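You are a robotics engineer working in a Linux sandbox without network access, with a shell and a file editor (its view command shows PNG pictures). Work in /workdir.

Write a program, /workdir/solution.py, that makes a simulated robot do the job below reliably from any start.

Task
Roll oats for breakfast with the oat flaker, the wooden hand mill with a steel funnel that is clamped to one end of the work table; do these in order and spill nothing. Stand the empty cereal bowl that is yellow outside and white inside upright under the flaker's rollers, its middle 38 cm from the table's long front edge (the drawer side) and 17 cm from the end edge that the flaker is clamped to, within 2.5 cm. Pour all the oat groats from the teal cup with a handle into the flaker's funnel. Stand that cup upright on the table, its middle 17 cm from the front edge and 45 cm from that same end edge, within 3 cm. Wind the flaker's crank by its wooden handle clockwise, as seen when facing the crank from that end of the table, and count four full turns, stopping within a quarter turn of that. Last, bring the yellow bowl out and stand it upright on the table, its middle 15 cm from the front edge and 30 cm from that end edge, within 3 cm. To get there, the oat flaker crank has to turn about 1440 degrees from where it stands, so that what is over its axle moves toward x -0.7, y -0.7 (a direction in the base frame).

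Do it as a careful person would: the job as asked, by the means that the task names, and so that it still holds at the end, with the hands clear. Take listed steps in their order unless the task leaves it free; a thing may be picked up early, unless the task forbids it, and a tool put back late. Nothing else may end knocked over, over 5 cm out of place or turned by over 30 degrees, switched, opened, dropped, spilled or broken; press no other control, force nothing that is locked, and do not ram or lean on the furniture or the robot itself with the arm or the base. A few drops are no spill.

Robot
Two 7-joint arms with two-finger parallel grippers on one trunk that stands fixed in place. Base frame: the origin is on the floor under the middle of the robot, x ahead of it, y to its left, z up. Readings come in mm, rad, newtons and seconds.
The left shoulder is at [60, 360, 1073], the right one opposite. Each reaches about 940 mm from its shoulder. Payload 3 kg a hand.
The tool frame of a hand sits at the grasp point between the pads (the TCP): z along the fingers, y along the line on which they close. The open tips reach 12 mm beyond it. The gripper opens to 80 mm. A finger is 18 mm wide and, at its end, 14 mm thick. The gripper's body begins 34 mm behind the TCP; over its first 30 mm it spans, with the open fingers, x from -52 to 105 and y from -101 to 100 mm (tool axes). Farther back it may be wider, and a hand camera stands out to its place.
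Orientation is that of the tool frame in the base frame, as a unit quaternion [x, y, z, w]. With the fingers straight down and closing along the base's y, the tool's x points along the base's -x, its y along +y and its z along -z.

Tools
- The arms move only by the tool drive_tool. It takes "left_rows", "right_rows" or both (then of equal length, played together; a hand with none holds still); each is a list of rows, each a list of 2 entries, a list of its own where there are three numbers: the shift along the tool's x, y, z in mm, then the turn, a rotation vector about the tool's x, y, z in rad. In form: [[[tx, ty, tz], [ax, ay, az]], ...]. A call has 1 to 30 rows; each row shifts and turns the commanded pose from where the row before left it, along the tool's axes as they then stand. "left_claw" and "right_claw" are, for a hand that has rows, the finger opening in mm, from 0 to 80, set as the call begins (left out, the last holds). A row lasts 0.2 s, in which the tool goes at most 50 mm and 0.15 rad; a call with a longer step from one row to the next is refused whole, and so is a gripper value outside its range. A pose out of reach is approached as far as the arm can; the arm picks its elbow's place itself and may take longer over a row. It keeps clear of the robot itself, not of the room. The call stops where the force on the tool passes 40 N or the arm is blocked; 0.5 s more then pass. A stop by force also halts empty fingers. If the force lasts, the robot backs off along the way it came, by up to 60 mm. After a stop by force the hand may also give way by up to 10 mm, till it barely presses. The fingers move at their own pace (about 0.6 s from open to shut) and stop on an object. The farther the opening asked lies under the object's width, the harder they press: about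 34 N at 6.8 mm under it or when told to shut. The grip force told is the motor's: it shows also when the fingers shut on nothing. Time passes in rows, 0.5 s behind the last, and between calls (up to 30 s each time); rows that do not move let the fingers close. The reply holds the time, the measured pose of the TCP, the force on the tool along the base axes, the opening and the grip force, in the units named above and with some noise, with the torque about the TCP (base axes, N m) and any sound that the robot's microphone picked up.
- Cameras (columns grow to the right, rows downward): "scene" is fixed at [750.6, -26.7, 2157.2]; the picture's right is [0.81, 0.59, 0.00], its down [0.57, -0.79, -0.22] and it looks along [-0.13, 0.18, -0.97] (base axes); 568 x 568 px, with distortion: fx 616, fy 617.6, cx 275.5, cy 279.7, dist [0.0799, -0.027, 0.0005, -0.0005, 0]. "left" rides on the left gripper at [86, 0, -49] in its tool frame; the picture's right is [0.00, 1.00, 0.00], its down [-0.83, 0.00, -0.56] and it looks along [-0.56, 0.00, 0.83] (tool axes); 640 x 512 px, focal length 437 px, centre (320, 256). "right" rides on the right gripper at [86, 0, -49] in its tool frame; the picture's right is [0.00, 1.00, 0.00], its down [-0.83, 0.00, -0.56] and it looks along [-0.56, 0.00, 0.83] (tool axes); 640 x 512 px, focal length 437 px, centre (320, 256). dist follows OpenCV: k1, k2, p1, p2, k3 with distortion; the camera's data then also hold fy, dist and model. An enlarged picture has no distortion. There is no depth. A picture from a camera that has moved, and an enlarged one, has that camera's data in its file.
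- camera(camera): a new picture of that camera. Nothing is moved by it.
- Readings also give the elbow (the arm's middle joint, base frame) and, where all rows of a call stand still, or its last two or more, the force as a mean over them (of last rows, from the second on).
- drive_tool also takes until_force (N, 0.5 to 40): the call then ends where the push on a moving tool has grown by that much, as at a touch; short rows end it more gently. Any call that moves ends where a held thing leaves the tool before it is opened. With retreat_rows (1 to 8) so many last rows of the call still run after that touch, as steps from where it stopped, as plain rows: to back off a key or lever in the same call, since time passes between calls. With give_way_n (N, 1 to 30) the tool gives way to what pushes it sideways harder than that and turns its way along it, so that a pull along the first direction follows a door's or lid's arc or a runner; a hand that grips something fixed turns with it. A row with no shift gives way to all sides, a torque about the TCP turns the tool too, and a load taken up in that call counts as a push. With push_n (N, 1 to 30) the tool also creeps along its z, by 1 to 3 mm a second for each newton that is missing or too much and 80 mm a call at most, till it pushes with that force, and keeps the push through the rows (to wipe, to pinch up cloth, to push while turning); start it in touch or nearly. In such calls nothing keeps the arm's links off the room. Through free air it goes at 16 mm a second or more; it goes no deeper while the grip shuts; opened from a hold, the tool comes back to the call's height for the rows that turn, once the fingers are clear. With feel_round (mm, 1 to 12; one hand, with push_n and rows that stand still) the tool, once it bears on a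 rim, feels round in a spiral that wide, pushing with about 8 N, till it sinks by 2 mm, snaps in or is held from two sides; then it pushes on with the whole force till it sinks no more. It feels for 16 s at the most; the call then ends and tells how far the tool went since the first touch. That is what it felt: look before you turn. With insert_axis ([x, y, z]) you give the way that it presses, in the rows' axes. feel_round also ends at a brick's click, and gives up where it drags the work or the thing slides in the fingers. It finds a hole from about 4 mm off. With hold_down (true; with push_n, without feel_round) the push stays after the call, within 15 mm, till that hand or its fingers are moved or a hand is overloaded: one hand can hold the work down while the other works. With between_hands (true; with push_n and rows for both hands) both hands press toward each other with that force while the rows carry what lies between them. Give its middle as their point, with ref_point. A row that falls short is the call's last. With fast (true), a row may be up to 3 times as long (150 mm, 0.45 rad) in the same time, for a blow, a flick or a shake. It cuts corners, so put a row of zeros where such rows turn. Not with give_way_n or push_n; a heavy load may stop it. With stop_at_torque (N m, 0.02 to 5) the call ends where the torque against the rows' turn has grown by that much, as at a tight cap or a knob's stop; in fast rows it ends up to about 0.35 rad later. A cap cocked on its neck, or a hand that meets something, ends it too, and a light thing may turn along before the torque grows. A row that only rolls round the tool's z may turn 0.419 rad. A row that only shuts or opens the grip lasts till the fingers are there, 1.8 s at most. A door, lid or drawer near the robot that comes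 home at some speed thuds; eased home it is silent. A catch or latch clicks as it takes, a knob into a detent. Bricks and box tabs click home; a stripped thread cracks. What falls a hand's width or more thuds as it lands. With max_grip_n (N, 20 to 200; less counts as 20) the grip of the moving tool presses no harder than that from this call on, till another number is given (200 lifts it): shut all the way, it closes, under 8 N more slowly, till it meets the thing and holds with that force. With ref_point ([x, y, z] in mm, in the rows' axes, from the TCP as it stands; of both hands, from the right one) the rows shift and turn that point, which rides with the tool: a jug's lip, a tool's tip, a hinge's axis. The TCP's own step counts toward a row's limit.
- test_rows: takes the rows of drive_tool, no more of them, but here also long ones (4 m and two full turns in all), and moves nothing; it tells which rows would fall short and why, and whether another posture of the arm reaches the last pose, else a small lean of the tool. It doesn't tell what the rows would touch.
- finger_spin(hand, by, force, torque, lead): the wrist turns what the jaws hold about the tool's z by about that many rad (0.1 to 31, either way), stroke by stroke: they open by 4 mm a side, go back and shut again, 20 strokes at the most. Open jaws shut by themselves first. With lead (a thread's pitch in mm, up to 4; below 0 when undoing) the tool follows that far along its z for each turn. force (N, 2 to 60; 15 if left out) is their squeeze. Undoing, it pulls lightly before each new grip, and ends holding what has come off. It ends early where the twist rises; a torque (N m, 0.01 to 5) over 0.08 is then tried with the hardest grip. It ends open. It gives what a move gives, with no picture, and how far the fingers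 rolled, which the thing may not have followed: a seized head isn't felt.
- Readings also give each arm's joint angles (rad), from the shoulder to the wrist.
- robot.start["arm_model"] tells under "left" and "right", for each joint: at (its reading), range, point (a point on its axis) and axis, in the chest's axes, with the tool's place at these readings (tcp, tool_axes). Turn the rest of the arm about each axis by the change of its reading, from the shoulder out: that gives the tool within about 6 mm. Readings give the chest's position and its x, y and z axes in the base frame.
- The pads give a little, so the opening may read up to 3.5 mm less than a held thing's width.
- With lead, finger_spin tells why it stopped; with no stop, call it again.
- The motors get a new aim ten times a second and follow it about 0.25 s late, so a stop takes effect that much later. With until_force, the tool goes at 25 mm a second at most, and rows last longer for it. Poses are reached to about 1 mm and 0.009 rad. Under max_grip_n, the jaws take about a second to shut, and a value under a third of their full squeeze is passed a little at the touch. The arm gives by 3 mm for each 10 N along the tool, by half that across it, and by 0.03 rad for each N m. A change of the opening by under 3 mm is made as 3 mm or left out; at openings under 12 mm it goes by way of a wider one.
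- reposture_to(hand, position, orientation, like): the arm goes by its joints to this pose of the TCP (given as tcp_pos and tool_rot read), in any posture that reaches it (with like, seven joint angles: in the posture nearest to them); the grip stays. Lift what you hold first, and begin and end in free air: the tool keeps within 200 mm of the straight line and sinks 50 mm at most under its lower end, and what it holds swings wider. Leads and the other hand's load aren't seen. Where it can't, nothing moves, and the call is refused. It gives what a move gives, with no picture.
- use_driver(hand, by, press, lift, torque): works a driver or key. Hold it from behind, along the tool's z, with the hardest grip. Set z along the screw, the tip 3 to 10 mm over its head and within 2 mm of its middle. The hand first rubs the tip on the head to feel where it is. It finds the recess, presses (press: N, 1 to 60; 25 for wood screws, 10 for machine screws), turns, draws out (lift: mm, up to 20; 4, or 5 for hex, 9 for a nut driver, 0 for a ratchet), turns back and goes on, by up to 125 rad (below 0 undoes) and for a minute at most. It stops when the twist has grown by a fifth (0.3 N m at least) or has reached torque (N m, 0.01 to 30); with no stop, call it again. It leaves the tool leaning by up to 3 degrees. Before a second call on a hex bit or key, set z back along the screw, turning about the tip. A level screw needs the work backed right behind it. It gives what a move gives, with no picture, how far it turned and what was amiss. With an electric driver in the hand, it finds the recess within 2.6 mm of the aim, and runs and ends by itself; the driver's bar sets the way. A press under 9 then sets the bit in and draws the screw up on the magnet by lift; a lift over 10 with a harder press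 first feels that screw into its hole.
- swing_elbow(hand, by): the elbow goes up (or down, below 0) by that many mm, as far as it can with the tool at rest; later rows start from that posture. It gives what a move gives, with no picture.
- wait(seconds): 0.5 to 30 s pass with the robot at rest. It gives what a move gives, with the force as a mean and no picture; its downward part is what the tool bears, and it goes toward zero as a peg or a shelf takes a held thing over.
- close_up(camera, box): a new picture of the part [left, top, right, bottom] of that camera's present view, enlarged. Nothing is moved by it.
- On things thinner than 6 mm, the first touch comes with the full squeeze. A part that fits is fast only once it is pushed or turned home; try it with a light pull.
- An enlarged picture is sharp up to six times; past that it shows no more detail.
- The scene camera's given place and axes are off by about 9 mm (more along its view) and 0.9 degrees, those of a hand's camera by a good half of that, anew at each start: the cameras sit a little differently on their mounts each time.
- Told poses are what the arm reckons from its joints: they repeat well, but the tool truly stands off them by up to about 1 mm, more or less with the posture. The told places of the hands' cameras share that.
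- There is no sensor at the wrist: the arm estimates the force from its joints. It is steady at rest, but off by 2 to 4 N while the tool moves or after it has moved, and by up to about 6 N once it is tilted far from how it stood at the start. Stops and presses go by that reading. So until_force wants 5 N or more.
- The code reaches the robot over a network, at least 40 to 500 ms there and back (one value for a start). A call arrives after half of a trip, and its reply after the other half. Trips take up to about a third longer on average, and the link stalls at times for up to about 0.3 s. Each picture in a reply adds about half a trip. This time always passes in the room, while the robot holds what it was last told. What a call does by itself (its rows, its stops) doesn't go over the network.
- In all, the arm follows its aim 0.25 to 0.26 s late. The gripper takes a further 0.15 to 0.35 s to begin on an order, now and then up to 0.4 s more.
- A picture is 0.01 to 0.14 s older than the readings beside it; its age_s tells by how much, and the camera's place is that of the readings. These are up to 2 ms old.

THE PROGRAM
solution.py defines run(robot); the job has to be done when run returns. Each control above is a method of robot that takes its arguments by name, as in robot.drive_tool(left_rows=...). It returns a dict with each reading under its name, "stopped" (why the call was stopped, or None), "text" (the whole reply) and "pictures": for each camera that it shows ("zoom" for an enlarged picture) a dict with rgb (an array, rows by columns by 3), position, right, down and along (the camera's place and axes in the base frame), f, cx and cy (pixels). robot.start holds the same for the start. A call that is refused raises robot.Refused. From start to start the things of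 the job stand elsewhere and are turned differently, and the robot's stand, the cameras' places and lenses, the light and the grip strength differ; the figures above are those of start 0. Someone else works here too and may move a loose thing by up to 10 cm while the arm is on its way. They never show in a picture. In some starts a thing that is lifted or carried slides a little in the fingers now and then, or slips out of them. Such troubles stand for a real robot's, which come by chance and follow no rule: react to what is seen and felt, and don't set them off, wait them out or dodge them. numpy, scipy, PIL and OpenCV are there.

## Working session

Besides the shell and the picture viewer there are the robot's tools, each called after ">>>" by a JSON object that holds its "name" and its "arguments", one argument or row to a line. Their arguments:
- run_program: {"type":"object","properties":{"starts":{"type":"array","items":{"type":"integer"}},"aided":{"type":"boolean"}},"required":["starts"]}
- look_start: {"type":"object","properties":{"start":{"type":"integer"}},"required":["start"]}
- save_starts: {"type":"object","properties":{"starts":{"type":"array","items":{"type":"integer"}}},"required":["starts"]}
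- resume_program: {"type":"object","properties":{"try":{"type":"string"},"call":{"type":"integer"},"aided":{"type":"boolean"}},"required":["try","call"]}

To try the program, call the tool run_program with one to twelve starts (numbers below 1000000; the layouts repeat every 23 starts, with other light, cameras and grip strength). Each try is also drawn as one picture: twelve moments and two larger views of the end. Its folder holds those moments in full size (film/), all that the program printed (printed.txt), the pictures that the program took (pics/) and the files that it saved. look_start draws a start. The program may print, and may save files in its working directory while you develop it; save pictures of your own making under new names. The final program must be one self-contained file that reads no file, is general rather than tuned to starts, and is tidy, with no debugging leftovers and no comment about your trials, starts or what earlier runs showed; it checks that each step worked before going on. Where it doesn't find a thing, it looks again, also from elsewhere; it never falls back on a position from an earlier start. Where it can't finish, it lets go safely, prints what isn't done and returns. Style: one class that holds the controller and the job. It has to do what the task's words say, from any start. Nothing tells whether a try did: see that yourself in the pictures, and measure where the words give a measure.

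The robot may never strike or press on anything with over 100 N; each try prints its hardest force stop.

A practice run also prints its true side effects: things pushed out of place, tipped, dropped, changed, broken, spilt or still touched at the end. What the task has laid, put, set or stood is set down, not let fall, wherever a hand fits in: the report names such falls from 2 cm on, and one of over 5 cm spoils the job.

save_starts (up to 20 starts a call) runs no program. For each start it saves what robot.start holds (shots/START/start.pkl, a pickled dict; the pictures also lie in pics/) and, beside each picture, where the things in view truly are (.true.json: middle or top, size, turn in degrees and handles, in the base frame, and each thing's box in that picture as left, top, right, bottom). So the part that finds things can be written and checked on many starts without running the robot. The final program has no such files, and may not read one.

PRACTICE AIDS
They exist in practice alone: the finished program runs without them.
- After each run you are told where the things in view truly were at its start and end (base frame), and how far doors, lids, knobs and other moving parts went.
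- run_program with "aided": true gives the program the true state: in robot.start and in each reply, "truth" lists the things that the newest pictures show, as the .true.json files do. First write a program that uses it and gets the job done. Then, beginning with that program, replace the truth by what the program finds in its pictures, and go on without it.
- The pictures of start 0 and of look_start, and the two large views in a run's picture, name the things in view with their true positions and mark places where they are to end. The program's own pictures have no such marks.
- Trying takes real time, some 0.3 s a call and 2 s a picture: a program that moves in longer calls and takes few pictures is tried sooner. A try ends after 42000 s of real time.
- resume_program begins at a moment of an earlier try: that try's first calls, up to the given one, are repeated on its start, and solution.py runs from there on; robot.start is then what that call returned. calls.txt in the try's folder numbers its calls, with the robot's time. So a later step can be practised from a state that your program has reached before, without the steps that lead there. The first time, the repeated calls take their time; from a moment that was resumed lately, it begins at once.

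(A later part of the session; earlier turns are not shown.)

```bash
cd /workdir; ls; ls dev; wc -l dev/p*; cat dev/build.sh
```

```text
dev
pics
runs
shots
solution.py
start0
base.py
brief.py
build.sh
clean_v1.py
e1.py
e2.py
e3.py
e4.py
fake.py
fing.py
kin.py
m2.py
m3.py
meas.py
mont.py
ns.py
off1.py
off10.py
off11.py
off12.py
off13.py
off14.py
off15.py
off16.py
off17.py
off18.py
off2.py
off3.py
off4.py
off5.py
off6.py
off7.py
off8.py
off9.py
p0_head.py
p2_class.py
p3_move.py
p4_see.py
p5_job.py
p8_head.py
p8_nowind.py
p8_room.py
p8_survey.py
p9_log.py
rl.py
sub.py
truth.py
  196 dev/p0_head.py
  375 dev/p2_class.py
  131 dev/p3_move.py
  265 dev/p4_see.py
  363 dev/p5_job.py
    5 dev/p8_head.py
    2 dev/p8_nowind.py
   13 dev/p8_room.py
   10 dev/p8_survey.py
  134 dev/p9_log.py
 1494 total
#!/bin/sh
cd /workdir
{ cat dev/p0_head.py; echo; cat dev/p2_class.py; echo; cat dev/p3_move.py dev/p4_see.py dev/p5_job.py; [ "$1" = dev ] && cat dev/p9_log.py; } > solution.py
python -m pyflakes solution.py 2>/dev/null; python -c "import ast;ast.parse(open('solution.py').read())"; wc -l solution.py
```

```bash
cd /workdir; cat dev/p0_head* dev/p2_class*
```

```text
"""Roll oats with the oat flaker: bowl under it, pour, set the cup down, crank, bowl out.

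Lengths are in mm. Unless said otherwise, places are in the table's frame: its origin is the
corner of the top where the front edge meets the flaker's end, u runs along the front edge,
v towards the back and z up. A pose is a 4 x 4 matrix.
"""
from contextlib import suppress
from itertools import chain, product

import cv2
import numpy as np
from numpy.linalg import inv, norm
from scipy.optimize import least_squares
from scipy.spatial.transform import Rotation

U, V, UP = np.eye(3)
DEG = np.pi / 180
HANDS = ("right", "left")

# The job. The bowl's first place is (170, 380) within 25: half of that tolerance goes to standing
# it nearer to the flaker, so that the flakes fall well inside its rim.
BOWL_UNDER_ROLLERS = np.array([159.0, 384.0, 0.0])
CUP_PLACE = np.array([450.0, 170.0, 0.0])
BOWL_PLACE = np.array([300.0, 150.0, 0.0])
CRANK_TURNS = 4
TABLE_HEADING = -45 * DEG           # of u, about: over the axle the crank is to move along -v

# Sizes of the things. The flaker's are taken from the point of the table under its funnel.
TABLE_HEIGHT, TABLE_THICKNESS = 900.0, 44.0
FLAKER_SEAT = np.array([80.0, 400.0, 0.0])
FUNNEL_RADIUS, FUNNEL_TOP = 59.0, 302.0
CRANK_CENTRE = np.array([-160.0, 0.0, 175.0])       # of the circle that the handle's middle runs on
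CRANK_RADIUS = 100.0
HUB_FACE, HUB_RADIUS = np.array([-125.0, 0.0, 174.0]), 11.8
RADIUS = {"bowl": 70.7, "cup": 34.3}
HEIGHT = {"bowl": 59.5, "cup": 70.0}
BOWL_WHITE, CUP_MOUTH = 68.5, 31.5                   # radii inside the rims
BOWL_WALL_SLANT = 26 * DEG
CUP_MIDDLE = np.array([10.0, 0.0, 0.0])              # between its axis and the middle of its outline
CUP_HANDLE = np.array([[42, 0, 60], [56, 0, 60], [68, 0, 56], [74, 0, 44], [71, 0, 30],
                       [58, 0, 20], [42, 0, 15]], float)

# Obstacles, as low corner and high corner.
FLAKER_BOXES = [([-90, -46, 0], [-57, 46, 250]), ([-90, -50, 135], [66, 50, 245]),
                ([-100, -38, -120], [0, 38, 12]), ([-60, -60, 245], [60, 60, 262])]
TABLE_BOX = ([0, 0, -900], [1900, 800, 0])
ROOM_BOXES = [([395, 270, 0], [1900, 500, 55]),          # the table's middle and back, with other things
              ([0, 490, 0], [1900, 800, 130]), ([0, 640, 0], [400, 800, 220]),
              ([400, 560, 0], [1900, 800, 600]),
              ([20, 570, 600], [1900, 800, 1500]), ([220, 620, 470], [1900, 800, 600]),    # the shelves
              ([-2000, 800, -900], [2000, 900, 1500]),   # the wall
              ([-2000, 745, 0], [-80, 800, 250]),        # the door's handle
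              ([-2000, -2000, -900], [2000, 800, -160])]   # all that is as low as the robot's trunk
WORK_MIDDLE = np.array([300.0, 200.0, 0.0])              # of the free part of the table
FREE_PLACES = [np.array([u, v, 0.0]) for u in (120, 210, 300) for v in (105, 195)]

# The hand, in its tool frame. The balls cover the left one; the right one is its mirror image.
CAMERA = np.array([[0, -0.8268, -0.5625, 86], [1, 0, 0, 0], [0, -0.5625, 0.8268, -49], [0, 0, 0, 1]])
PAD_SIDE, PAD_THICKNESS, PAD_HEEL, PAD_TIP = 8.0, 9.8, -4.0, 11.3
HAND_BALLS = np.array(
    [[0, y, -55, 22] for y in range(-80, 81, 20)] + [[0, y, -72, 31] for y in (-60, -30, 0, 30, 60)]
    + [[x, y, z, 9] for x in (-11, 11) for y in (-93, 93) for z in (-42, -64, -86)]
    + [[-35, 0, -52, 20], [-35, 0, -72, 20], [93, 0, -57, 24], [55, 0, -75, 12]]
    + [[0, 60, -125, 34], [-15, -60, -95, 14], [-15, -88, -95, 12]]
    + [[0, 0, z, 52] for z in (-135, -180, -235)], float)

# Planning.
CARRY_HEIGHT = 35.0
STANDOFF = 100.0
MIN_CLEARANCE, GOOD_CLEARANCE = 6.0, 35.0
ROUTES = ((0, CARRY_HEIGHT, 0), (0.2, CARRY_HEIGHT, 80), (0.2, CARRY_HEIGHT, -80),
          (2.5, 110, 0))                                 # cost, height and bend of a carry
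OPENING = {"bowl": 36.0, "cup": 80.0, "crank": 50.0}
WIDTH = {"bowl": 7.0, "cup": 67.0, "crank": 27.0}        # between the fingers that hold it
LIP_SHORT = 15.0                                         # of the funnel's middle
POUR_TILT = 125 * DEG
MOST_SLIDE = 7.0                                         # of a cup that is still poured from
STROKE = 60 * DEG                                        # of the crank, between two grips
CRANK_SLANTS = np.array([35, 45, 55, 65]) * DEG          # of the fingers to its handle
EASY = 4.0                                               # the cost of a plan that is good enough
ATTEMPTS = 7
REST = np.array([-0.25, -0.6, 0, 1.7, 0, 2.0, -0.6])     # drawn in and turned outwards, the hand high
STILL = [[0, 0, 0], [0, 0, 0]]


def shift(offset):
    """The pose that only shifts."""
    result = np.eye(4)
    result[:3, 3] = offset
    return result


def turn(axis, angle=1.0):
    """The pose that only turns, by the rotation vector axis * angle."""
    result = np.eye(4)
    result[:3, :3] = Rotation.from_rotvec(np.multiply(axis, angle)).as_matrix()
    return result


def aim(place, z, x):
    """The pose at a place whose z axis is given and whose x axis is as near to x as can be."""
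    z = z / norm(z)
    x = x - z * (x @ z)
    x = x / norm(x)
    result = shift(place)
    result[:3, :3] = np.column_stack([x, np.cross(z, x), z])
    return result


def apply(pose, points):
    """Points moved by a pose; with several poses, one set of points for each."""
    if pose.ndim == 2:
        return points @ pose[:3, :3].T + pose[:3, 3]
    return points @ pose[:, :3, :3].transpose(0, 2, 1) + pose[:, None, :3, 3]


def level(angle):
    """Level unit vectors with these headings."""
    return np.stack([np.cos(angle), np.sin(angle), np.zeros_like(angle, float)], -1)


def heading(vector):
    return np.arctan2(vector[1], vector[0])


def wrap(angle):
    return (angle + np.pi) % (2 * np.pi) - np.pi


def apart(kind, pose, other):
    """How far two poses of a standing thing differ: in place, or for the cup at its handle."""
    spin = abs(wrap(heading(pose[:, 0]) - heading(other[:, 0]))) if kind == "cup" else 0
    return max(norm((pose - other)[:3, 3]), 50 * spin)


def upright(pose):
    """The pose stood upright on the table, with its place and heading kept."""
    return shift(pose[:3, 3] * [1, 1, 0]) @ turn(UP, heading(pose[:, 0]))


def steps_between(starts, ends, step, swing):
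    """Poses along the straight ways from starts to ends, in equally many steps for all."""
    spin = Rotation.from_matrix(starts[:, :3, :3].transpose(0, 2, 1) @ ends[:, :3, :3]).as_rotvec()
    travel = ends[:, :3, 3] - starts[:, :3, 3]
    count = int(np.ceil(max(norm(travel, axis=1).max() / step, norm(spin, axis=1).max() / swing, 1)))
    each = Rotation.from_rotvec(spin / count).as_matrix()
    poses = starts
    for _ in range(count):
        poses = poses.copy()
        poses[:, :3, :3] = poses[:, :3, :3] @ each
        poses[:, :3, 3] += travel / count
        yield poses


def grid(reach, step, dimensions=2):
    """Offsets within reach, evenly spaced over the first two or all three axes."""
    line = np.arange(-int(reach / step), int(reach / step) + 1) * step
    return np.stack(np.meshgrid(line, line, line if dimensions == 3 else [0.0]), -1).reshape(-1, 3)


def share(scores, least):
    """The mean of the scores that are not NaN, counting at least the share least of them all."""
    return np.nansum(scores, -1) / np.maximum(np.isfinite(scores).sum(-1), least * scores.shape[-1])


def smooth_round(scores):
    """Scores for angles all round, each evened out with its neighbours."""
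    return np.convolve(np.tile(scores, 3), np.hanning(9) / 4, "same")[len(scores):-len(scores)]


def spots_at(kind, place):
    """The poses in which a thing may stand with its middle at a place, each with a cost. The cup's
    middle lies a little towards its handle, which is to keep out of the bowl's way."""
    if kind == "bowl":
        return [(0, shift(place) @ turn(UP, angle * DEG)) for angle in range(0, 360, 30)]
    return [(0, shift(place) @ turn(UP, angle * DEG) @ shift(-CUP_MIDDLE)) for angle in range(-120, 121, 20)]


def lifting_way(low, high):
    """Poses of the cup on its way from the table to a pose over the funnel, round the flaker's head."""
    away = (low - high)[:3, 3] * [1, 1, 0]
    spin = wrap(heading(high[:, 0]) - heading(low[:, 0]))
    beside = high[:3, 3] + away * min(1, 190 / max(norm(away), 1))
    return [shift(UP * max(low[2, 3], 90)) @ upright(low),
            shift(beside) @ turn(UP, heading(low[:, 0]) + 0.8 * spin), high]


def thing_balls(kind):
    """Balls (middle, radius) that cover the bowl's or the cup's outline, in its own frame."""
    ring = level(np.arange(12) * 30 * DEG)
    rim = np.c_[ring * (RADIUS[kind] - 3) + UP * (HEIGHT[kind] - 3), np.full(12, 5)]
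    foot = np.c_[ring[::2] * 26 + UP * 5, np.full(6, 6)]
    if kind == "bowl":
        return np.vstack([rim, foot, np.c_[ring * 50 + UP * 28, np.full(12, 6)]])
    return np.vstack([rim, foot, np.c_[CUP_HANDLE, np.full(len(CUP_HANDLE), 7)]])


class OatRoller:
    """The controller of both arms, and the job."""

    def __init__(self, robot):
        self.robot = robot
        self.state = dict(robot.start)
        self.chest = shift(robot.start["chest position"])
        self.chest[:3, :3] = np.transpose(robot.start["chest axes"])
        self.arms = {hand: self.arm_model(robot.start["arm_model"][hand]) for hand in HANDS}
        self.command = {hand: self.read_pose(hand) for hand in HANDS}      # in the base frame
        self.table = shift([300, 0, TABLE_HEIGHT]) @ turn(UP, TABLE_HEADING)   # ahead, till it is seen
        self.flaker = FLAKER_SEAT.copy()
        self.mounts = {name: np.eye(4) for name in ("scene",) + HANDS}     # the cameras' errors
        self.things = {}                # poses of the bowl and the cup where they stand
        self.from_afar = {}             # and where the scene's camera last showed them
        self.held = None                # hand, kind and the thing's pose in the tool frame
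        self.denied = {hand: [] for hand in HANDS}                         # postures that were not reached
        self.crank_angle = 0.0          # from hanging down, in the way that it is to be wound
        self.random = np.random.default_rng(0)

    # ---- The arms' geometry ----

    @staticmethod
    def arm_model(told):
        """Each joint as a twist matrix, with the arm's other data as arrays."""
        arm = {key: np.array(told[key], float) for key in ("at", "range", "point", "axis")}
        arm["axis"] /= norm(arm["axis"], axis=1, keepdims=True)
        arm["twist"] = np.zeros((7, 4, 4))
        for twist, axis, point in zip(arm["twist"], arm["axis"], arm["point"]):
            twist[:3, :3] = np.cross(np.eye(3), axis)
            twist[:3, 3] = np.cross(point, axis)
        x, _, z = np.array(told["tool_axes"])
        arm["tool"] = aim(told["tcp"], z, x)
        return arm

    def forward(self, hand, joints):
        """For each posture: the tool's pose, and the joints' points and axes."""
        arm = self.arms[hand]
        link = inv(self.table) @ self.chest
        angles = (joints - arm["at"]).T[:, :, None, None]
        points, axes = [], []
        for angle, twist, axis, point in zip(angles, arm["twist"], arm["axis"], arm["point"]):
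            link = link @ (np.eye(4) + np.sin(angle) * twist + (1 - np.cos(angle)) * (twist @ twist))
            points.append(link[:, :3, :3] @ point + link[:, :3, 3])
            axes.append(link[:, :3, :3] @ axis)
        return link @ arm["tool"], np.stack(points, 1), np.stack(axes, 1)

    def track(self, hand, joints, targets, rounds, damping=1e-5):
        """Postures that reach the targets by the least joint motion, as the arm itself moves,
        and by how much they miss."""
        low, high = self.arms[hand]["range"].T
        for done in range(rounds + 1):
            tool, points, axes = self.forward(hand, joints)
            twist = np.cross(tool[:, :3, :3], targets[:, :3, :3], axis=1).sum(2) / 2
            error = np.c_[(targets - tool)[:, :3, 3] / 1000, twist]
            if done == rounds:
                return joints, norm((targets - tool)[:, :3] * [100, 100, 100, 1], axis=(1, 2))
            jacobian = np.concatenate([np.cross(axes, tool[:, None, :3, 3] - points) / 1000, axes], 2)
            square = jacobian.transpose(0, 2, 1) @ jacobian + damping * np.eye(6)
            step = (jacobian @ np.linalg.solve(square, error[..., None]))[..., 0]
            step /= np.maximum(1, np.abs(step).max(1, keepdims=True) / 0.4)
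            joints = np.clip(joints + step, low, high)

    def body(self, hand, joints, opening=80.0, load=None):
        """Balls that cover the arm, the hand and its load: middles for each posture, and radii."""
        tool, points, axes = self.forward(hand, joints)
        shoulder, upper, elbow, wrist = (points[:, index] for index in (0, 2, 3, 4))
        forearm = axes[:, 4] * np.sign(((wrist - elbow) * axes[:, 4]).sum(1, keepdims=True))
        links = [(shoulder + upper) / 2, upper, elbow]
        links += [wrist - forearm * back for back in (380, 290, 200, 110)]
        links += [wrist + axes[:, 5] * side for side in (-70, 0, 70)]
        fingers = [[0, side * (opening / 2 + out), z, size]
                   for side in (-1, 1) for out, z, size in ((7, 3, 11), (13, -20, 13))]
        balls = np.vstack([HAND_BALLS * [1, 1 if hand == "left" else -1, 1, 1], fingers])
        middles = [np.stack(links, 1), apply(tool, balls[:, :3])]
        radii = [[85] * 3, [75] * 4, [62] * 3, balls[:, 3]]
        if load is not None:
            middles.append(apply(tool, load[0]))
            radii.append(load[1])
        return np.concatenate(middles, 1), np.concatenate(radii)

    def obstacles(self, hand, ignore=()):
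        """What the hand must keep off: boxes, upright cylinders, and balls on the other arm."""
        boxes = ROOM_BOXES + [self.flaker + np.array(box) for box in FLAKER_BOXES]
        axle = self.flaker + CRANK_CENTRE
        if "crank" in ignore:
            boxes.append((axle + [35, -110, -110], axle + [70, 110, 110]))
        else:
            grip = self.crank_point(self.crank_angle)
            boxes.append((np.minimum(axle, grip) - [38, 16, 16], np.maximum(axle, grip) + [70, 16, 16]))
        cylinders = [(*self.flaker[:2], FUNNEL_RADIUS + 1, 260, FUNNEL_TOP)]
        for kind, pose in self.things.items():
            if kind not in ignore:
                cylinders.append((*pose[:2, 3], RADIUS[kind] + 1, 0, HEIGHT[kind]))
                if kind == "cup":
                    cylinders += [(*apply(pose, U * out)[:2], 12, 0, 66) for out in (48, 70)]
        other = HANDS[1 - HANDS.index(hand)]
        middles, radii = self.body(other, self.joints(other)[None])
        tool, points, axes = (part[0] for part in self.forward(other, self.joints(other)[None]))
        foot = points[1] + np.vstack([np.outer((-65, 0, 65), axes[1]), np.outer((-90, -180), UP)])
        balls = np.vstack([np.c_[middles[0], radii + 15][radii > 50], np.c_[foot, [62] * 5], [*tool[:3, 3], 130]])
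< truncated lines 299-321 >
...shoulder(hand)
        foot = np.hypot(np.hypot(x - sx, y - sy), np.maximum(z - sz, 0)) - 110
        gap[:, 6:] = np.minimum(gap[:, 6:], foot[:, 6:])
        own = len(radii) - (0 if load is None else len(load[1]))
        over_table = (np.sqrt(square_gap(TABLE_BOX)) - radii)[:, :own]
        return np.minimum((gap - radii).min(1), 1.5 * over_table.min(1))

    def strain(self, hand, joints, gap):
        """How poor postures are: near a joint's end, stretched, folded or near an obstacle."""
        low, high = self.arms[hand]["range"].T
        room = np.minimum(joints - low, high - joints)
        cost = (np.maximum(0.5 - room, 0) ** 2).sum(1) * 10
        cost += np.maximum(1.05 - joints[:, 3], 0) ** 2 * 12 + np.maximum(joints[:, 5] - 2.2, 0) ** 2 * 5
        cost += np.maximum(np.abs(joints[:, [0, 2, 4]]) - 1.3, 0).sum(1) * 0.3
        cost += np.maximum(1 - gap / GOOD_CLEARANCE, 0) ** 2 * 3
        possible = (room.min(1) > 0.12) & (joints[:, 3] > 0.68) & (gap > MIN_CLEARANCE)
        return np.where(possible, cost, np.inf)

    def shoulder(self, hand):
        return apply(inv(self.table) @ self.chest, self.arms[hand]["point"][0])

    def crank_point(self, angle):
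        return self.flaker + CRANK_CENTRE + CRANK_RADIUS * (np.sin(angle) * V - np.cos(angle) * UP)

    # ---- Planning ----
    # A plan is a dict: its cost, the arm's first posture, the posture and the pose at which it
    # ends so far, and whatever its stages have noted in it.

    def plans_here(self, hand, **notes):
        """The one plan that begins where the arm is."""
        return [dict(notes, hand=hand, cost=0.0, joints=self.joints(hand), pose=self.commanded(hand))]

    def plans_from(self, hand, options, opening=80.0, ignore=()):
        """Plans that begin at the options' poses, in the postures that reach them."""
        arm = self.arms[hand]
        shoulder = self.shoulder(hand)
        options = [option for option in options if norm(option["pose"][:3, 3] - shoulder) < 950]
        seeds, targets = [], []
        for option in options:
            ahead = heading(self.table[:3, :3] @ (apply(option["pose"], -200 * UP) - shoulder))
            for swivel, roll in product((-0.9, 0.0, 0.9), (-2.7, -0.8, 1.1)):
                seeds.append([ahead * arm["axis"][0, 2] + swivel, -0.1, -swivel, 1.9, 0, 1.2, roll])
                targets.append(option["pose"])
        if not seeds:
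            return []
        joints, miss = self.track(hand, np.array(seeds), np.array(targets), 22, damping=1e-3)
        gap = self.clearance(hand, joints, self.obstacles(hand, ignore), opening)
        cost = np.where(miss < 2, self.strain(hand, joints, gap), np.inf)
        cost += np.abs(joints - self.joints(hand)).sum(1) * 0.03
        cost += sum(2.5 * (norm(joints - posture, axis=1) < 0.6) for posture in self.denied[hand])
        plans = []
        for index, option in enumerate(options):
            kept = []
            for seed in 9 * index + np.argsort(cost[9 * index:9 * index + 9]):
                if np.isfinite(cost[seed]) and all(norm(joints[seed] - other) > 0.5 for other in kept):
                    kept.append(joints[seed])
                    plans.append(dict(option, hand=hand, cost=option.get("cost", 0) + cost[seed],
                                      first=joints[seed], joints=joints[seed]))
        return sorted(plans, key=lambda plan: plan["cost"])

    def extend(self, plans, name, options, opening=80.0, carried=None, ignore=(), keep=60):
        """The best plans that go on by one stage. options(plan) yields the stage's ways, each
        as a cost, a list of tool poses (noted under the stage's name) and further notes."""
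        grown = [dict(plan, **notes, **{name: way}, cost=plan["cost"] + cost, pose=way[-1], parent=index)
                 for index, plan in enumerate(plans) for cost, way, notes in options(plan)]
        if not grown:
            return []
        hand = plans[0]["hand"]
        obstacles = self.obstacles(hand, ignore + (carried,))
        joints = np.array([plan["joints"] for plan in grown])
        ways = np.array([[plans[plan["parent"]]["pose"]] + plan[name] for plan in grown])
        worst, effort = np.zeros((2, len(grown)))
        if carried:
            balls = thing_balls(carried)
            grips = np.array([plan["grip"] for plan in grown])
        for leg in range(ways.shape[1] - 1):
            for targets in steps_between(ways[:, leg], ways[:, leg + 1], 35, 0.2):
                alive = np.flatnonzero(np.isfinite(worst))
                if not len(alive):
                    return []
                reached, miss = self.track(hand, joints[alive], targets[alive], 3)
                load = (apply(grips[alive], balls[:, :3]), balls[:, 3]) if carried else None
                gap = self.clearance(hand, reached, obstacles, opening, load)
                jump = np.abs(reached - joints[alive]).max(1)
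                strain = self.strain(hand, reached, gap) + np.maximum(jump - 0.3, 0) * 5
                worst[alive] = np.maximum(worst[alive], np.where(miss < 2, strain, np.inf))
                effort[alive] += jump * 0.08
                joints[alive] = reached
        for plan, cost, end in zip(grown, worst + effort, joints):
            plan.update(cost=plan["cost"] + cost, joints=end)
        grown = sorted((plan for plan in grown if np.isfinite(plan["cost"])), key=lambda plan: plan["cost"])
        children, best = {}, []
        for plan in grown:
            children[plan["parent"]] = children.get(plan["parent"], 0) + 1
            if children[plan["parent"]] <= max(3, keep // len(plans)):
                best.append(plan)
        return best[:keep]

    @staticmethod
    def grips(kind, to_pour=False):
        """The ways to hold a thing, each as a cost and the thing's pose in the tool frame."""
        if kind == "bowl":      # a pinch of its wall, the hand leaning along the rim to keep off the flaker
            for around, lean, side in product(np.arange(0, 360, 10) * DEG, (20, 40, 50), (1, -1)):
                out = level(around)
                down = -np.sin(BOWL_WALL_SLANT) * out - np.cos(BOWL_WALL_SLANT) * UP
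                wall = out * (RADIUS["bowl"] - 2) + UP * HEIGHT["bowl"] + down * 15
                yield abs(lean - 40) / 50, inv(aim(wall, down, side * np.cross(UP, out)) @ turn(V, lean * DEG))
            return
        slopes = (20, 28, 36, 45) if to_pour else (30, 45, 60, 75)
        for off, slope in product((0, 36, -36, 18, -18, 54, -54), slopes):
            along = np.cos(slope * DEG) * level(off * DEG) - np.sin(slope * DEG) * UP
            depth, short = np.interp(slope, (45, 75), (15, 23)), np.interp(slope, (35, 75), (7, 4))
            grasp = aim(UP * (HEIGHT["cup"] - depth) - along * short, along, UP)
            cost = 2.0 * (off % 36 > 0)       # its wall is flatter at every tenth of its round
            yield cost, inv(grasp)
            if slope > 70:
                yield cost + 0.3, inv(turn(UP, np.pi) @ grasp)

    def plan_approach(self, hand, kind, options, keep):
        """Plans that come up to the options' poses along the open fingers."""
        options = [dict(option, pose=option["pose"] @ shift(-STANDOFF * UP)) for option in options]
        return self.extend(self.plans_from(hand, options, OPENING[kind]), "approach",
                           lambda plan: [(0, [plan["pose"] @ shift(STANDOFF * UP)], {})],
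                           OPENING[kind], ignore=(kind,), keep=keep)

    def plan_pick(self, hand, kind, to_pour=False):
        """Plans that come up to a thing and grasp it."""
        options = [dict(cost=cost, grip=grip, pose=self.things[kind] @ inv(grip))
                   for cost, grip in self.grips(kind, to_pour)]
        return self.plan_approach(hand, kind, options, keep=150 if kind == "bowl" else 80)

    def plan_carry(self, plans, kind, spots):
        """Plans that go on to stand the held thing at one of the spots, and to draw the hand back."""
        def ways(plan):
            start, tool = plan["pose"] @ plan["grip"], inv(plan["grip"])
            here, facing = start[:3, 3], heading(start[:, 0])
            for cost, spot in spots:
                there, spin = spot[:3, 3], wrap(heading(spot[:, 0]) - facing)
                if here[2] > 150:
                    routes = [(0, lifting_way(spot, start)[1::-1])]
                else:
                    aside = np.cross(UP, there - here) / max(norm(there - here), 1.0)
                    lifted = shift(UP * max(here[2], CARRY_HEIGHT)) @ upright(start)
                    routes = [(extra, [lifted, shift((here + there) / 2 * [1, 1, 0] + aside * bend + UP * height)
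                                       @ turn(UP, facing + spin / 2)]) for extra, height, bend in ROUTES]
                for extra, route in routes:
                    way = route + [shift(UP * CARRY_HEIGHT) @ spot, spot]
                    yield cost + extra, [pose @ tool for pose in way], dict(spot=spot)

        plans = self.extend(plans, "carry", ways, WIDTH[kind], kind)
        return self.extend(plans, "retreat", lambda plan: [(0, [plan["pose"] @ shift(-STANDOFF * UP)], {})],
                           OPENING[kind], ignore=(kind,))

    def over_funnel(self, facing, grip):
        """The pose of the upright cup before it is tipped, a little short of the funnel's middle."""
        fingers = level(facing + heading(grip[2]))
        return shift(self.flaker - fingers * 45 + UP * (FUNNEL_TOP + 26)) @ turn(UP, facing)

    def pouring_pose(self, facing, lip, gap, tilt):
        """The cup tilted to pour over its rim at the angle lip from its handle, gap over the funnel."""
        ahead = level(facing + lip)
        height = FUNNEL_TOP + gap + HEIGHT["cup"] * max(np.cos(tilt), 0)
        return (shift(self.flaker - ahead * LIP_SHORT + UP * height) @ turn(np.cross(UP, ahead), tilt)
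                @ shift(-ahead * RADIUS["cup"] - UP * HEIGHT["cup"]) @ turn(UP, facing))

    def plan_raise(self, plans):
        """Plans that go on to bring the held cup over the funnel."""
        def ways(plan):
            start = plan["pose"] @ plan["grip"]
            for spin in np.arange(-120, 121, 15) * DEG:
                high = self.over_funnel(heading(start[:, 0]) + spin, plan["grip"])
                yield 0, [pose @ inv(plan["grip"]) for pose in lifting_way(start, high)], {}

        return self.extend(plans, "raise", ways, WIDTH["cup"], "cup", keep=500)

    def plan_tip(self, plans):
        """Plans that go on to tip the cup over the funnel, clear of its handle, and to right it."""
        def ways(plan):
            facing, tool = heading((plan["pose"] @ plan["grip"])[:, 0]), inv(plan["grip"])
            for off, gap in product((10, -10, 25, -25, 45, -45, 65, -65, 85, -85), (16, 26)):
                lip = wrap(heading(tool[:, 2]) + off * DEG)
                if abs(lip) > 50 * DEG:
                    way = [self.pouring_pose(facing, lip, gap, tilt) @ tool
                           for tilt in np.linspace(0, POUR_TILT, 7)]
                    yield gap / 30 - 0.5, way, dict(lip=(facing, lip, gap), upright=plan["pose"])

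        plans = self.extend(plans, "tip", ways, WIDTH["cup"], "cup")
        return self.extend(plans, "right", lambda plan: [(0, plan["tip"][-2::-1] + [plan["upright"]], {})],
                           WIDTH["cup"], "cup", keep=30)

    def pouring_spots(self):
        """Spots from which one of the hands can take the cup and pour, found from the pour backwards."""
        spots = {}
        for hand in HANDS:
            options = [dict(cost=cost, grip=grip, pose=self.over_funnel(facing, grip) @ inv(grip))
                       for (cost, grip), facing in product(self.grips("cup", True), np.arange(0, 360, 15) * DEG)]
            plans = self.plan_tip(self.plans_from(hand, options, WIDTH["cup"])[:500])
            for plan in self.plan_carry(plans, "cup", self.free_spots("cup")):
                spots.setdefault(plan["spot"].tobytes(), (plan["cost"], plan["spot"]))
        return sorted(spots.values(), key=lambda spot: spot[0])[:12]

    def free_spots(self, kind, cost=0.0, shun=()):
        """Spots on the free part of the table, off the places to shun."""
        return [(cost + norm(place - FREE_PLACES[-1]) / 500, shift(place) @ turn(UP, angle * DEG))
                for place in FREE_PLACES if all(norm(place - other) > reach for other, reach in shun)
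                for angle in range(0, 360, 30 if kind == "cup" else 60)]

    def best_plan(self, planner):
        """The best plan of either hand, or None. planner(hand) gives that hand's plans."""
        plans = []
        for hand in HANDS:
            plans += planner(hand)[:1]
            if plans and plans[0]["cost"] < EASY:
                break
        return min(plans, key=lambda plan: plan["cost"], default=None)

    def crank_pose(self, angle, roll, slant):
        """The tool on the crank's handle: slanted to the axle, and rolled about it."""
        along = np.cos(slant) * U - np.sin(slant) * UP
        return shift(self.crank_point(angle)) @ turn(U, roll) @ aim(-4 * along, along, -U)

    def crank_stroke(self, start, end, roll, slant):
        """The poses of one stroke, in which the hand turns with the handle."""
        return [self.crank_pose(angle, roll + angle - start, slant) for angle in np.linspace(start, end, 10)]

    def stroke_ends(self, goal):
        """The crank's angles from here to the goal, about a stroke apart."""
        return np.linspace(self.crank_angle, goal, max(round((goal - self.crank_angle) / STROKE), 1) + 1)

    def plan_crank(self, hand, goal):
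        """Plans that come up to the crank's handle and wind it."""
        options = [dict(pose=self.crank_pose(self.crank_angle, *hold), holds=[hold])
                   for hold in product(np.arange(-180, 180, 15) * DEG, CRANK_SLANTS)]
        return self.plan_strokes(self.plan_approach(hand, "crank", options, keep=80), goal, keep=80)

    def plan_strokes(self, plans, goal, keep=30):
        """Plans that go on with the strokes of the next turn, or with as many as the hand can do.
        Each stroke's hold on the handle is much like the one before."""
        def ways(plan):
            for change in ((0, 0), (25, 0), (-25, 0), (0, 10), (0, -10)):
                hold = plan["holds"][-1] + np.multiply(change, DEG)
                if np.isclose(hold[1], CRANK_SLANTS).any():
                    way = self.crank_stroke(start, end, *hold)[::3]
                    yield 0.03 * any(change), way, dict(holds=plan["holds"] + [hold])

        angles, furthest = self.stroke_ends(goal)[:7], []
        for done, (start, end) in enumerate(zip(angles, angles[1:]), 1):
            plans = self.extend(plans, "stroke", ways, OPENING["crank"], ignore=("crank",), keep=keep)
            undone = len(angles) - 1 - done
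            furthest = [dict(plan, cost=6 * plan["cost"] / done + 10 * undone) for plan in plans] or furthest
        return furthest
```

```bash
cd /workdir; cat dev/p3_move*
```

```text
    # ---- Moving ----

    def read_pose(self, hand):
        """The tool's measured pose in the base frame."""
        pose = shift(self.state[hand + "_tcp_pos"])
        pose[:3, :3] = Rotation.from_quat(self.state[hand + "_tool_rot"]).as_matrix()
        return pose

    def pose(self, hand):
        return inv(self.table) @ self.read_pose(hand)

    def commanded(self, hand):
        return inv(self.table) @ self.command[hand]

    def joints(self, hand):
        return np.array(self.state[hand + "_joint angles"], float)

    def width(self, hand):
        return self.state[hand + "_width"]

    def rows(self, hand, way, step, swing):
        """The rows that lead along a way of tool poses, and the pose after each."""
        poses = [self.commanded(hand)]
        for end in way:
            poses += [pose[0] for pose in steps_between(poses[-1][None], end[None], step, swing)]
        moves = [inv(before) @ after for before, after in zip(poses, poses[1:])]
        return [[move[:3, 3].tolist(), Rotation.from_matrix(move[:3, :3]).as_rotvec().tolist()]
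                for move in moves], poses[1:]

    def move(self, hand, way, step=30.0, swing=0.1, give=5.0, **options):
        """Drive the tool along a way. Returns whether it got to within give of the end."""
        rows, poses = self.rows(hand, way, step, swing)
        for first in range(0, len(rows), 30):
            part = rows[first:first + 30]
            self.state.update(self.robot.drive_tool(**{hand + "_rows": part}, **options))
            self.command[hand] = self.table @ poses[first + len(part) - 1]
            off = inv(self.command[hand]) @ self.read_pose(hand)
            if (self.state["stopped"] or norm(off[:3, 3]) > give
                    or Rotation.from_matrix(off[:3, :3]).magnitude() > 0.01 * give):
                self.command[hand] = self.read_pose(hand)
                return False
        return True

    def set_fingers(self, hand, opening):
        self.state.update(self.robot.drive_tool(**{hand + "_rows": [STILL] * 4, hand + "_claw": opening}))
        if self.state["stopped"]:
            self.command[hand] = self.read_pose(hand)

    def follows(self, hand, way):
        """Whether the arm, as it stands, tells that it can follow this way."""
        rows, _ = self.rows(hand, way, 1000, 2)
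        return "fall short" not in self.robot.test_rows(**{hand + "_rows": rows})["text"]

    def link_costs(self, hand, ends, starts, goals):
        """What the straight ways by the joints from starts to goals cost, as links of a route
        between two ends. Near these the arm may come as close to things as it is there."""
        obstacles, opening = self.obstacles(hand), self.width(hand)
        dense = np.linspace(starts, goals, 24).reshape(-1, 7)
        at_ends, gaps = (self.clearance(hand, joints, obstacles, opening) for joints in (ends, dense))
        end_places, places = (self.forward(hand, joints)[0][:, :3, 3] for joints in (ends, dense))
        wanted = np.minimum((at_ends + norm(places[:, None] - end_places, axis=2) / 5).min(1), 60)
        least = np.minimum(np.maximum(wanted - 30, at_ends.min()), 15) - 3
        cost = np.where(gaps > least, np.maximum(wanted - gaps, 0) / 8, np.inf)
        cost += sum(norm(dense - posture, axis=1) < 0.3 for posture in self.denied[hand])
        return cost.reshape(24, -1).max(0) + np.abs(goals - starts).max(1)

    def route(self, hand, goal):
        """Postures that lead to a goal on a clear way, or None. The way may lift the hand at either
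        end; if that is not enough, it goes by random postures round about."""
        ends = np.array([self.joints(hand), goal])
        tools = self.forward(hand, ends)[0]
        likely = np.vstack([ends, REST] + [self.track(hand, ends, shift(UP * rise) @ tools, 12, damping=1e-2)[0]
                                           for rise in (100, 200, 320)])
        best, route = np.inf, None
        for count in (0, 300, 300, 300):
            one, other = self.random.choice(likely, (2, count))
            drawn = one + (other - one) * self.random.random((count, 1)) + self.random.normal(0, 0.3, (count, 7))
            nodes = np.vstack([likely, drawn])
            gaps = self.clearance(hand, nodes, self.obstacles(hand))
            nodes = np.vstack([ends, nodes[2:][self.strain(hand, nodes, gaps)[2:] < 4]])
            out, back = (self.link_costs(hand, ends, end[None], nodes) for end in ends)
            to_start, to_goal = np.abs(nodes - ends[:, None]).max(2)
            firsts, seconds = np.transpose(list(product(np.argsort(out + to_goal / 2)[:18],
                                                        np.argsort(back + to_start / 2)[:18])))
            costs = out[firsts] + self.link_costs(hand, ends, nodes[firsts], nodes[seconds]) + back[seconds]
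            costs += 0.1 * (firsts > 1) + 0.1 * ((seconds > 1) & (seconds != firsts))
            if costs.min() < best:
                best, route = costs.min(), nodes[[0, firsts[costs.argmin()], seconds[costs.argmin()], 1]]
            if best < to_goal[0] + 2.5:
                break
        return route

    def travel(self, hand, goal):
        """Bring the empty hand into a posture by its joints. Returns whether it got there."""
        route = self.route(hand, goal)
        if route is None:
            self.denied[hand].append(goal)
            return False
        for start, end in zip(route, route[1:]):
            for joints in np.linspace(start, end, int(np.ceil(np.abs(end - start).max())) + 1)[1:]:
                before = self.joints(hand)
                if not self.reposture(hand, joints):
                    self.denied[hand] += [joints, goal]
                    if norm(self.joints(hand) - before) > 0.05:
                        self.reposture(hand, before)
                    return False
        return True

    def reposture(self, hand, joints):
        target = self.table @ self.forward(hand, joints[None])[0][0]
        try:
            self.state.update(self.robot.reposture_to(
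                hand=hand, position=target[:3, 3].tolist(), like=joints.tolist(),
                orientation=Rotation.from_matrix(target[:3, :3]).as_quat().tolist()))
        except self.robot.Refused:
            return False
        there = not self.state["stopped"] and norm((self.read_pose(hand) - target)[:3, 3]) < 3
        self.command[hand] = target if there else self.read_pose(hand)
        return there

    def rest(self, *hands):
        """Draw these arms, or both, in and out of the way."""
        for hand in hands or sorted(HANDS, key=lambda hand: -self.pose(hand)[2, 3]):
            for lift in (0, 0, 80, 0):
                if lift:
                    self.move(hand, [shift(UP * lift) @ self.commanded(hand)], step=15, until_force=12)
                if np.abs(self.joints(hand) - REST).max() < 0.25 or self.travel(hand, REST):
                    break
            else:
                raise RuntimeError(f"the {hand} arm has no clear way back")
```

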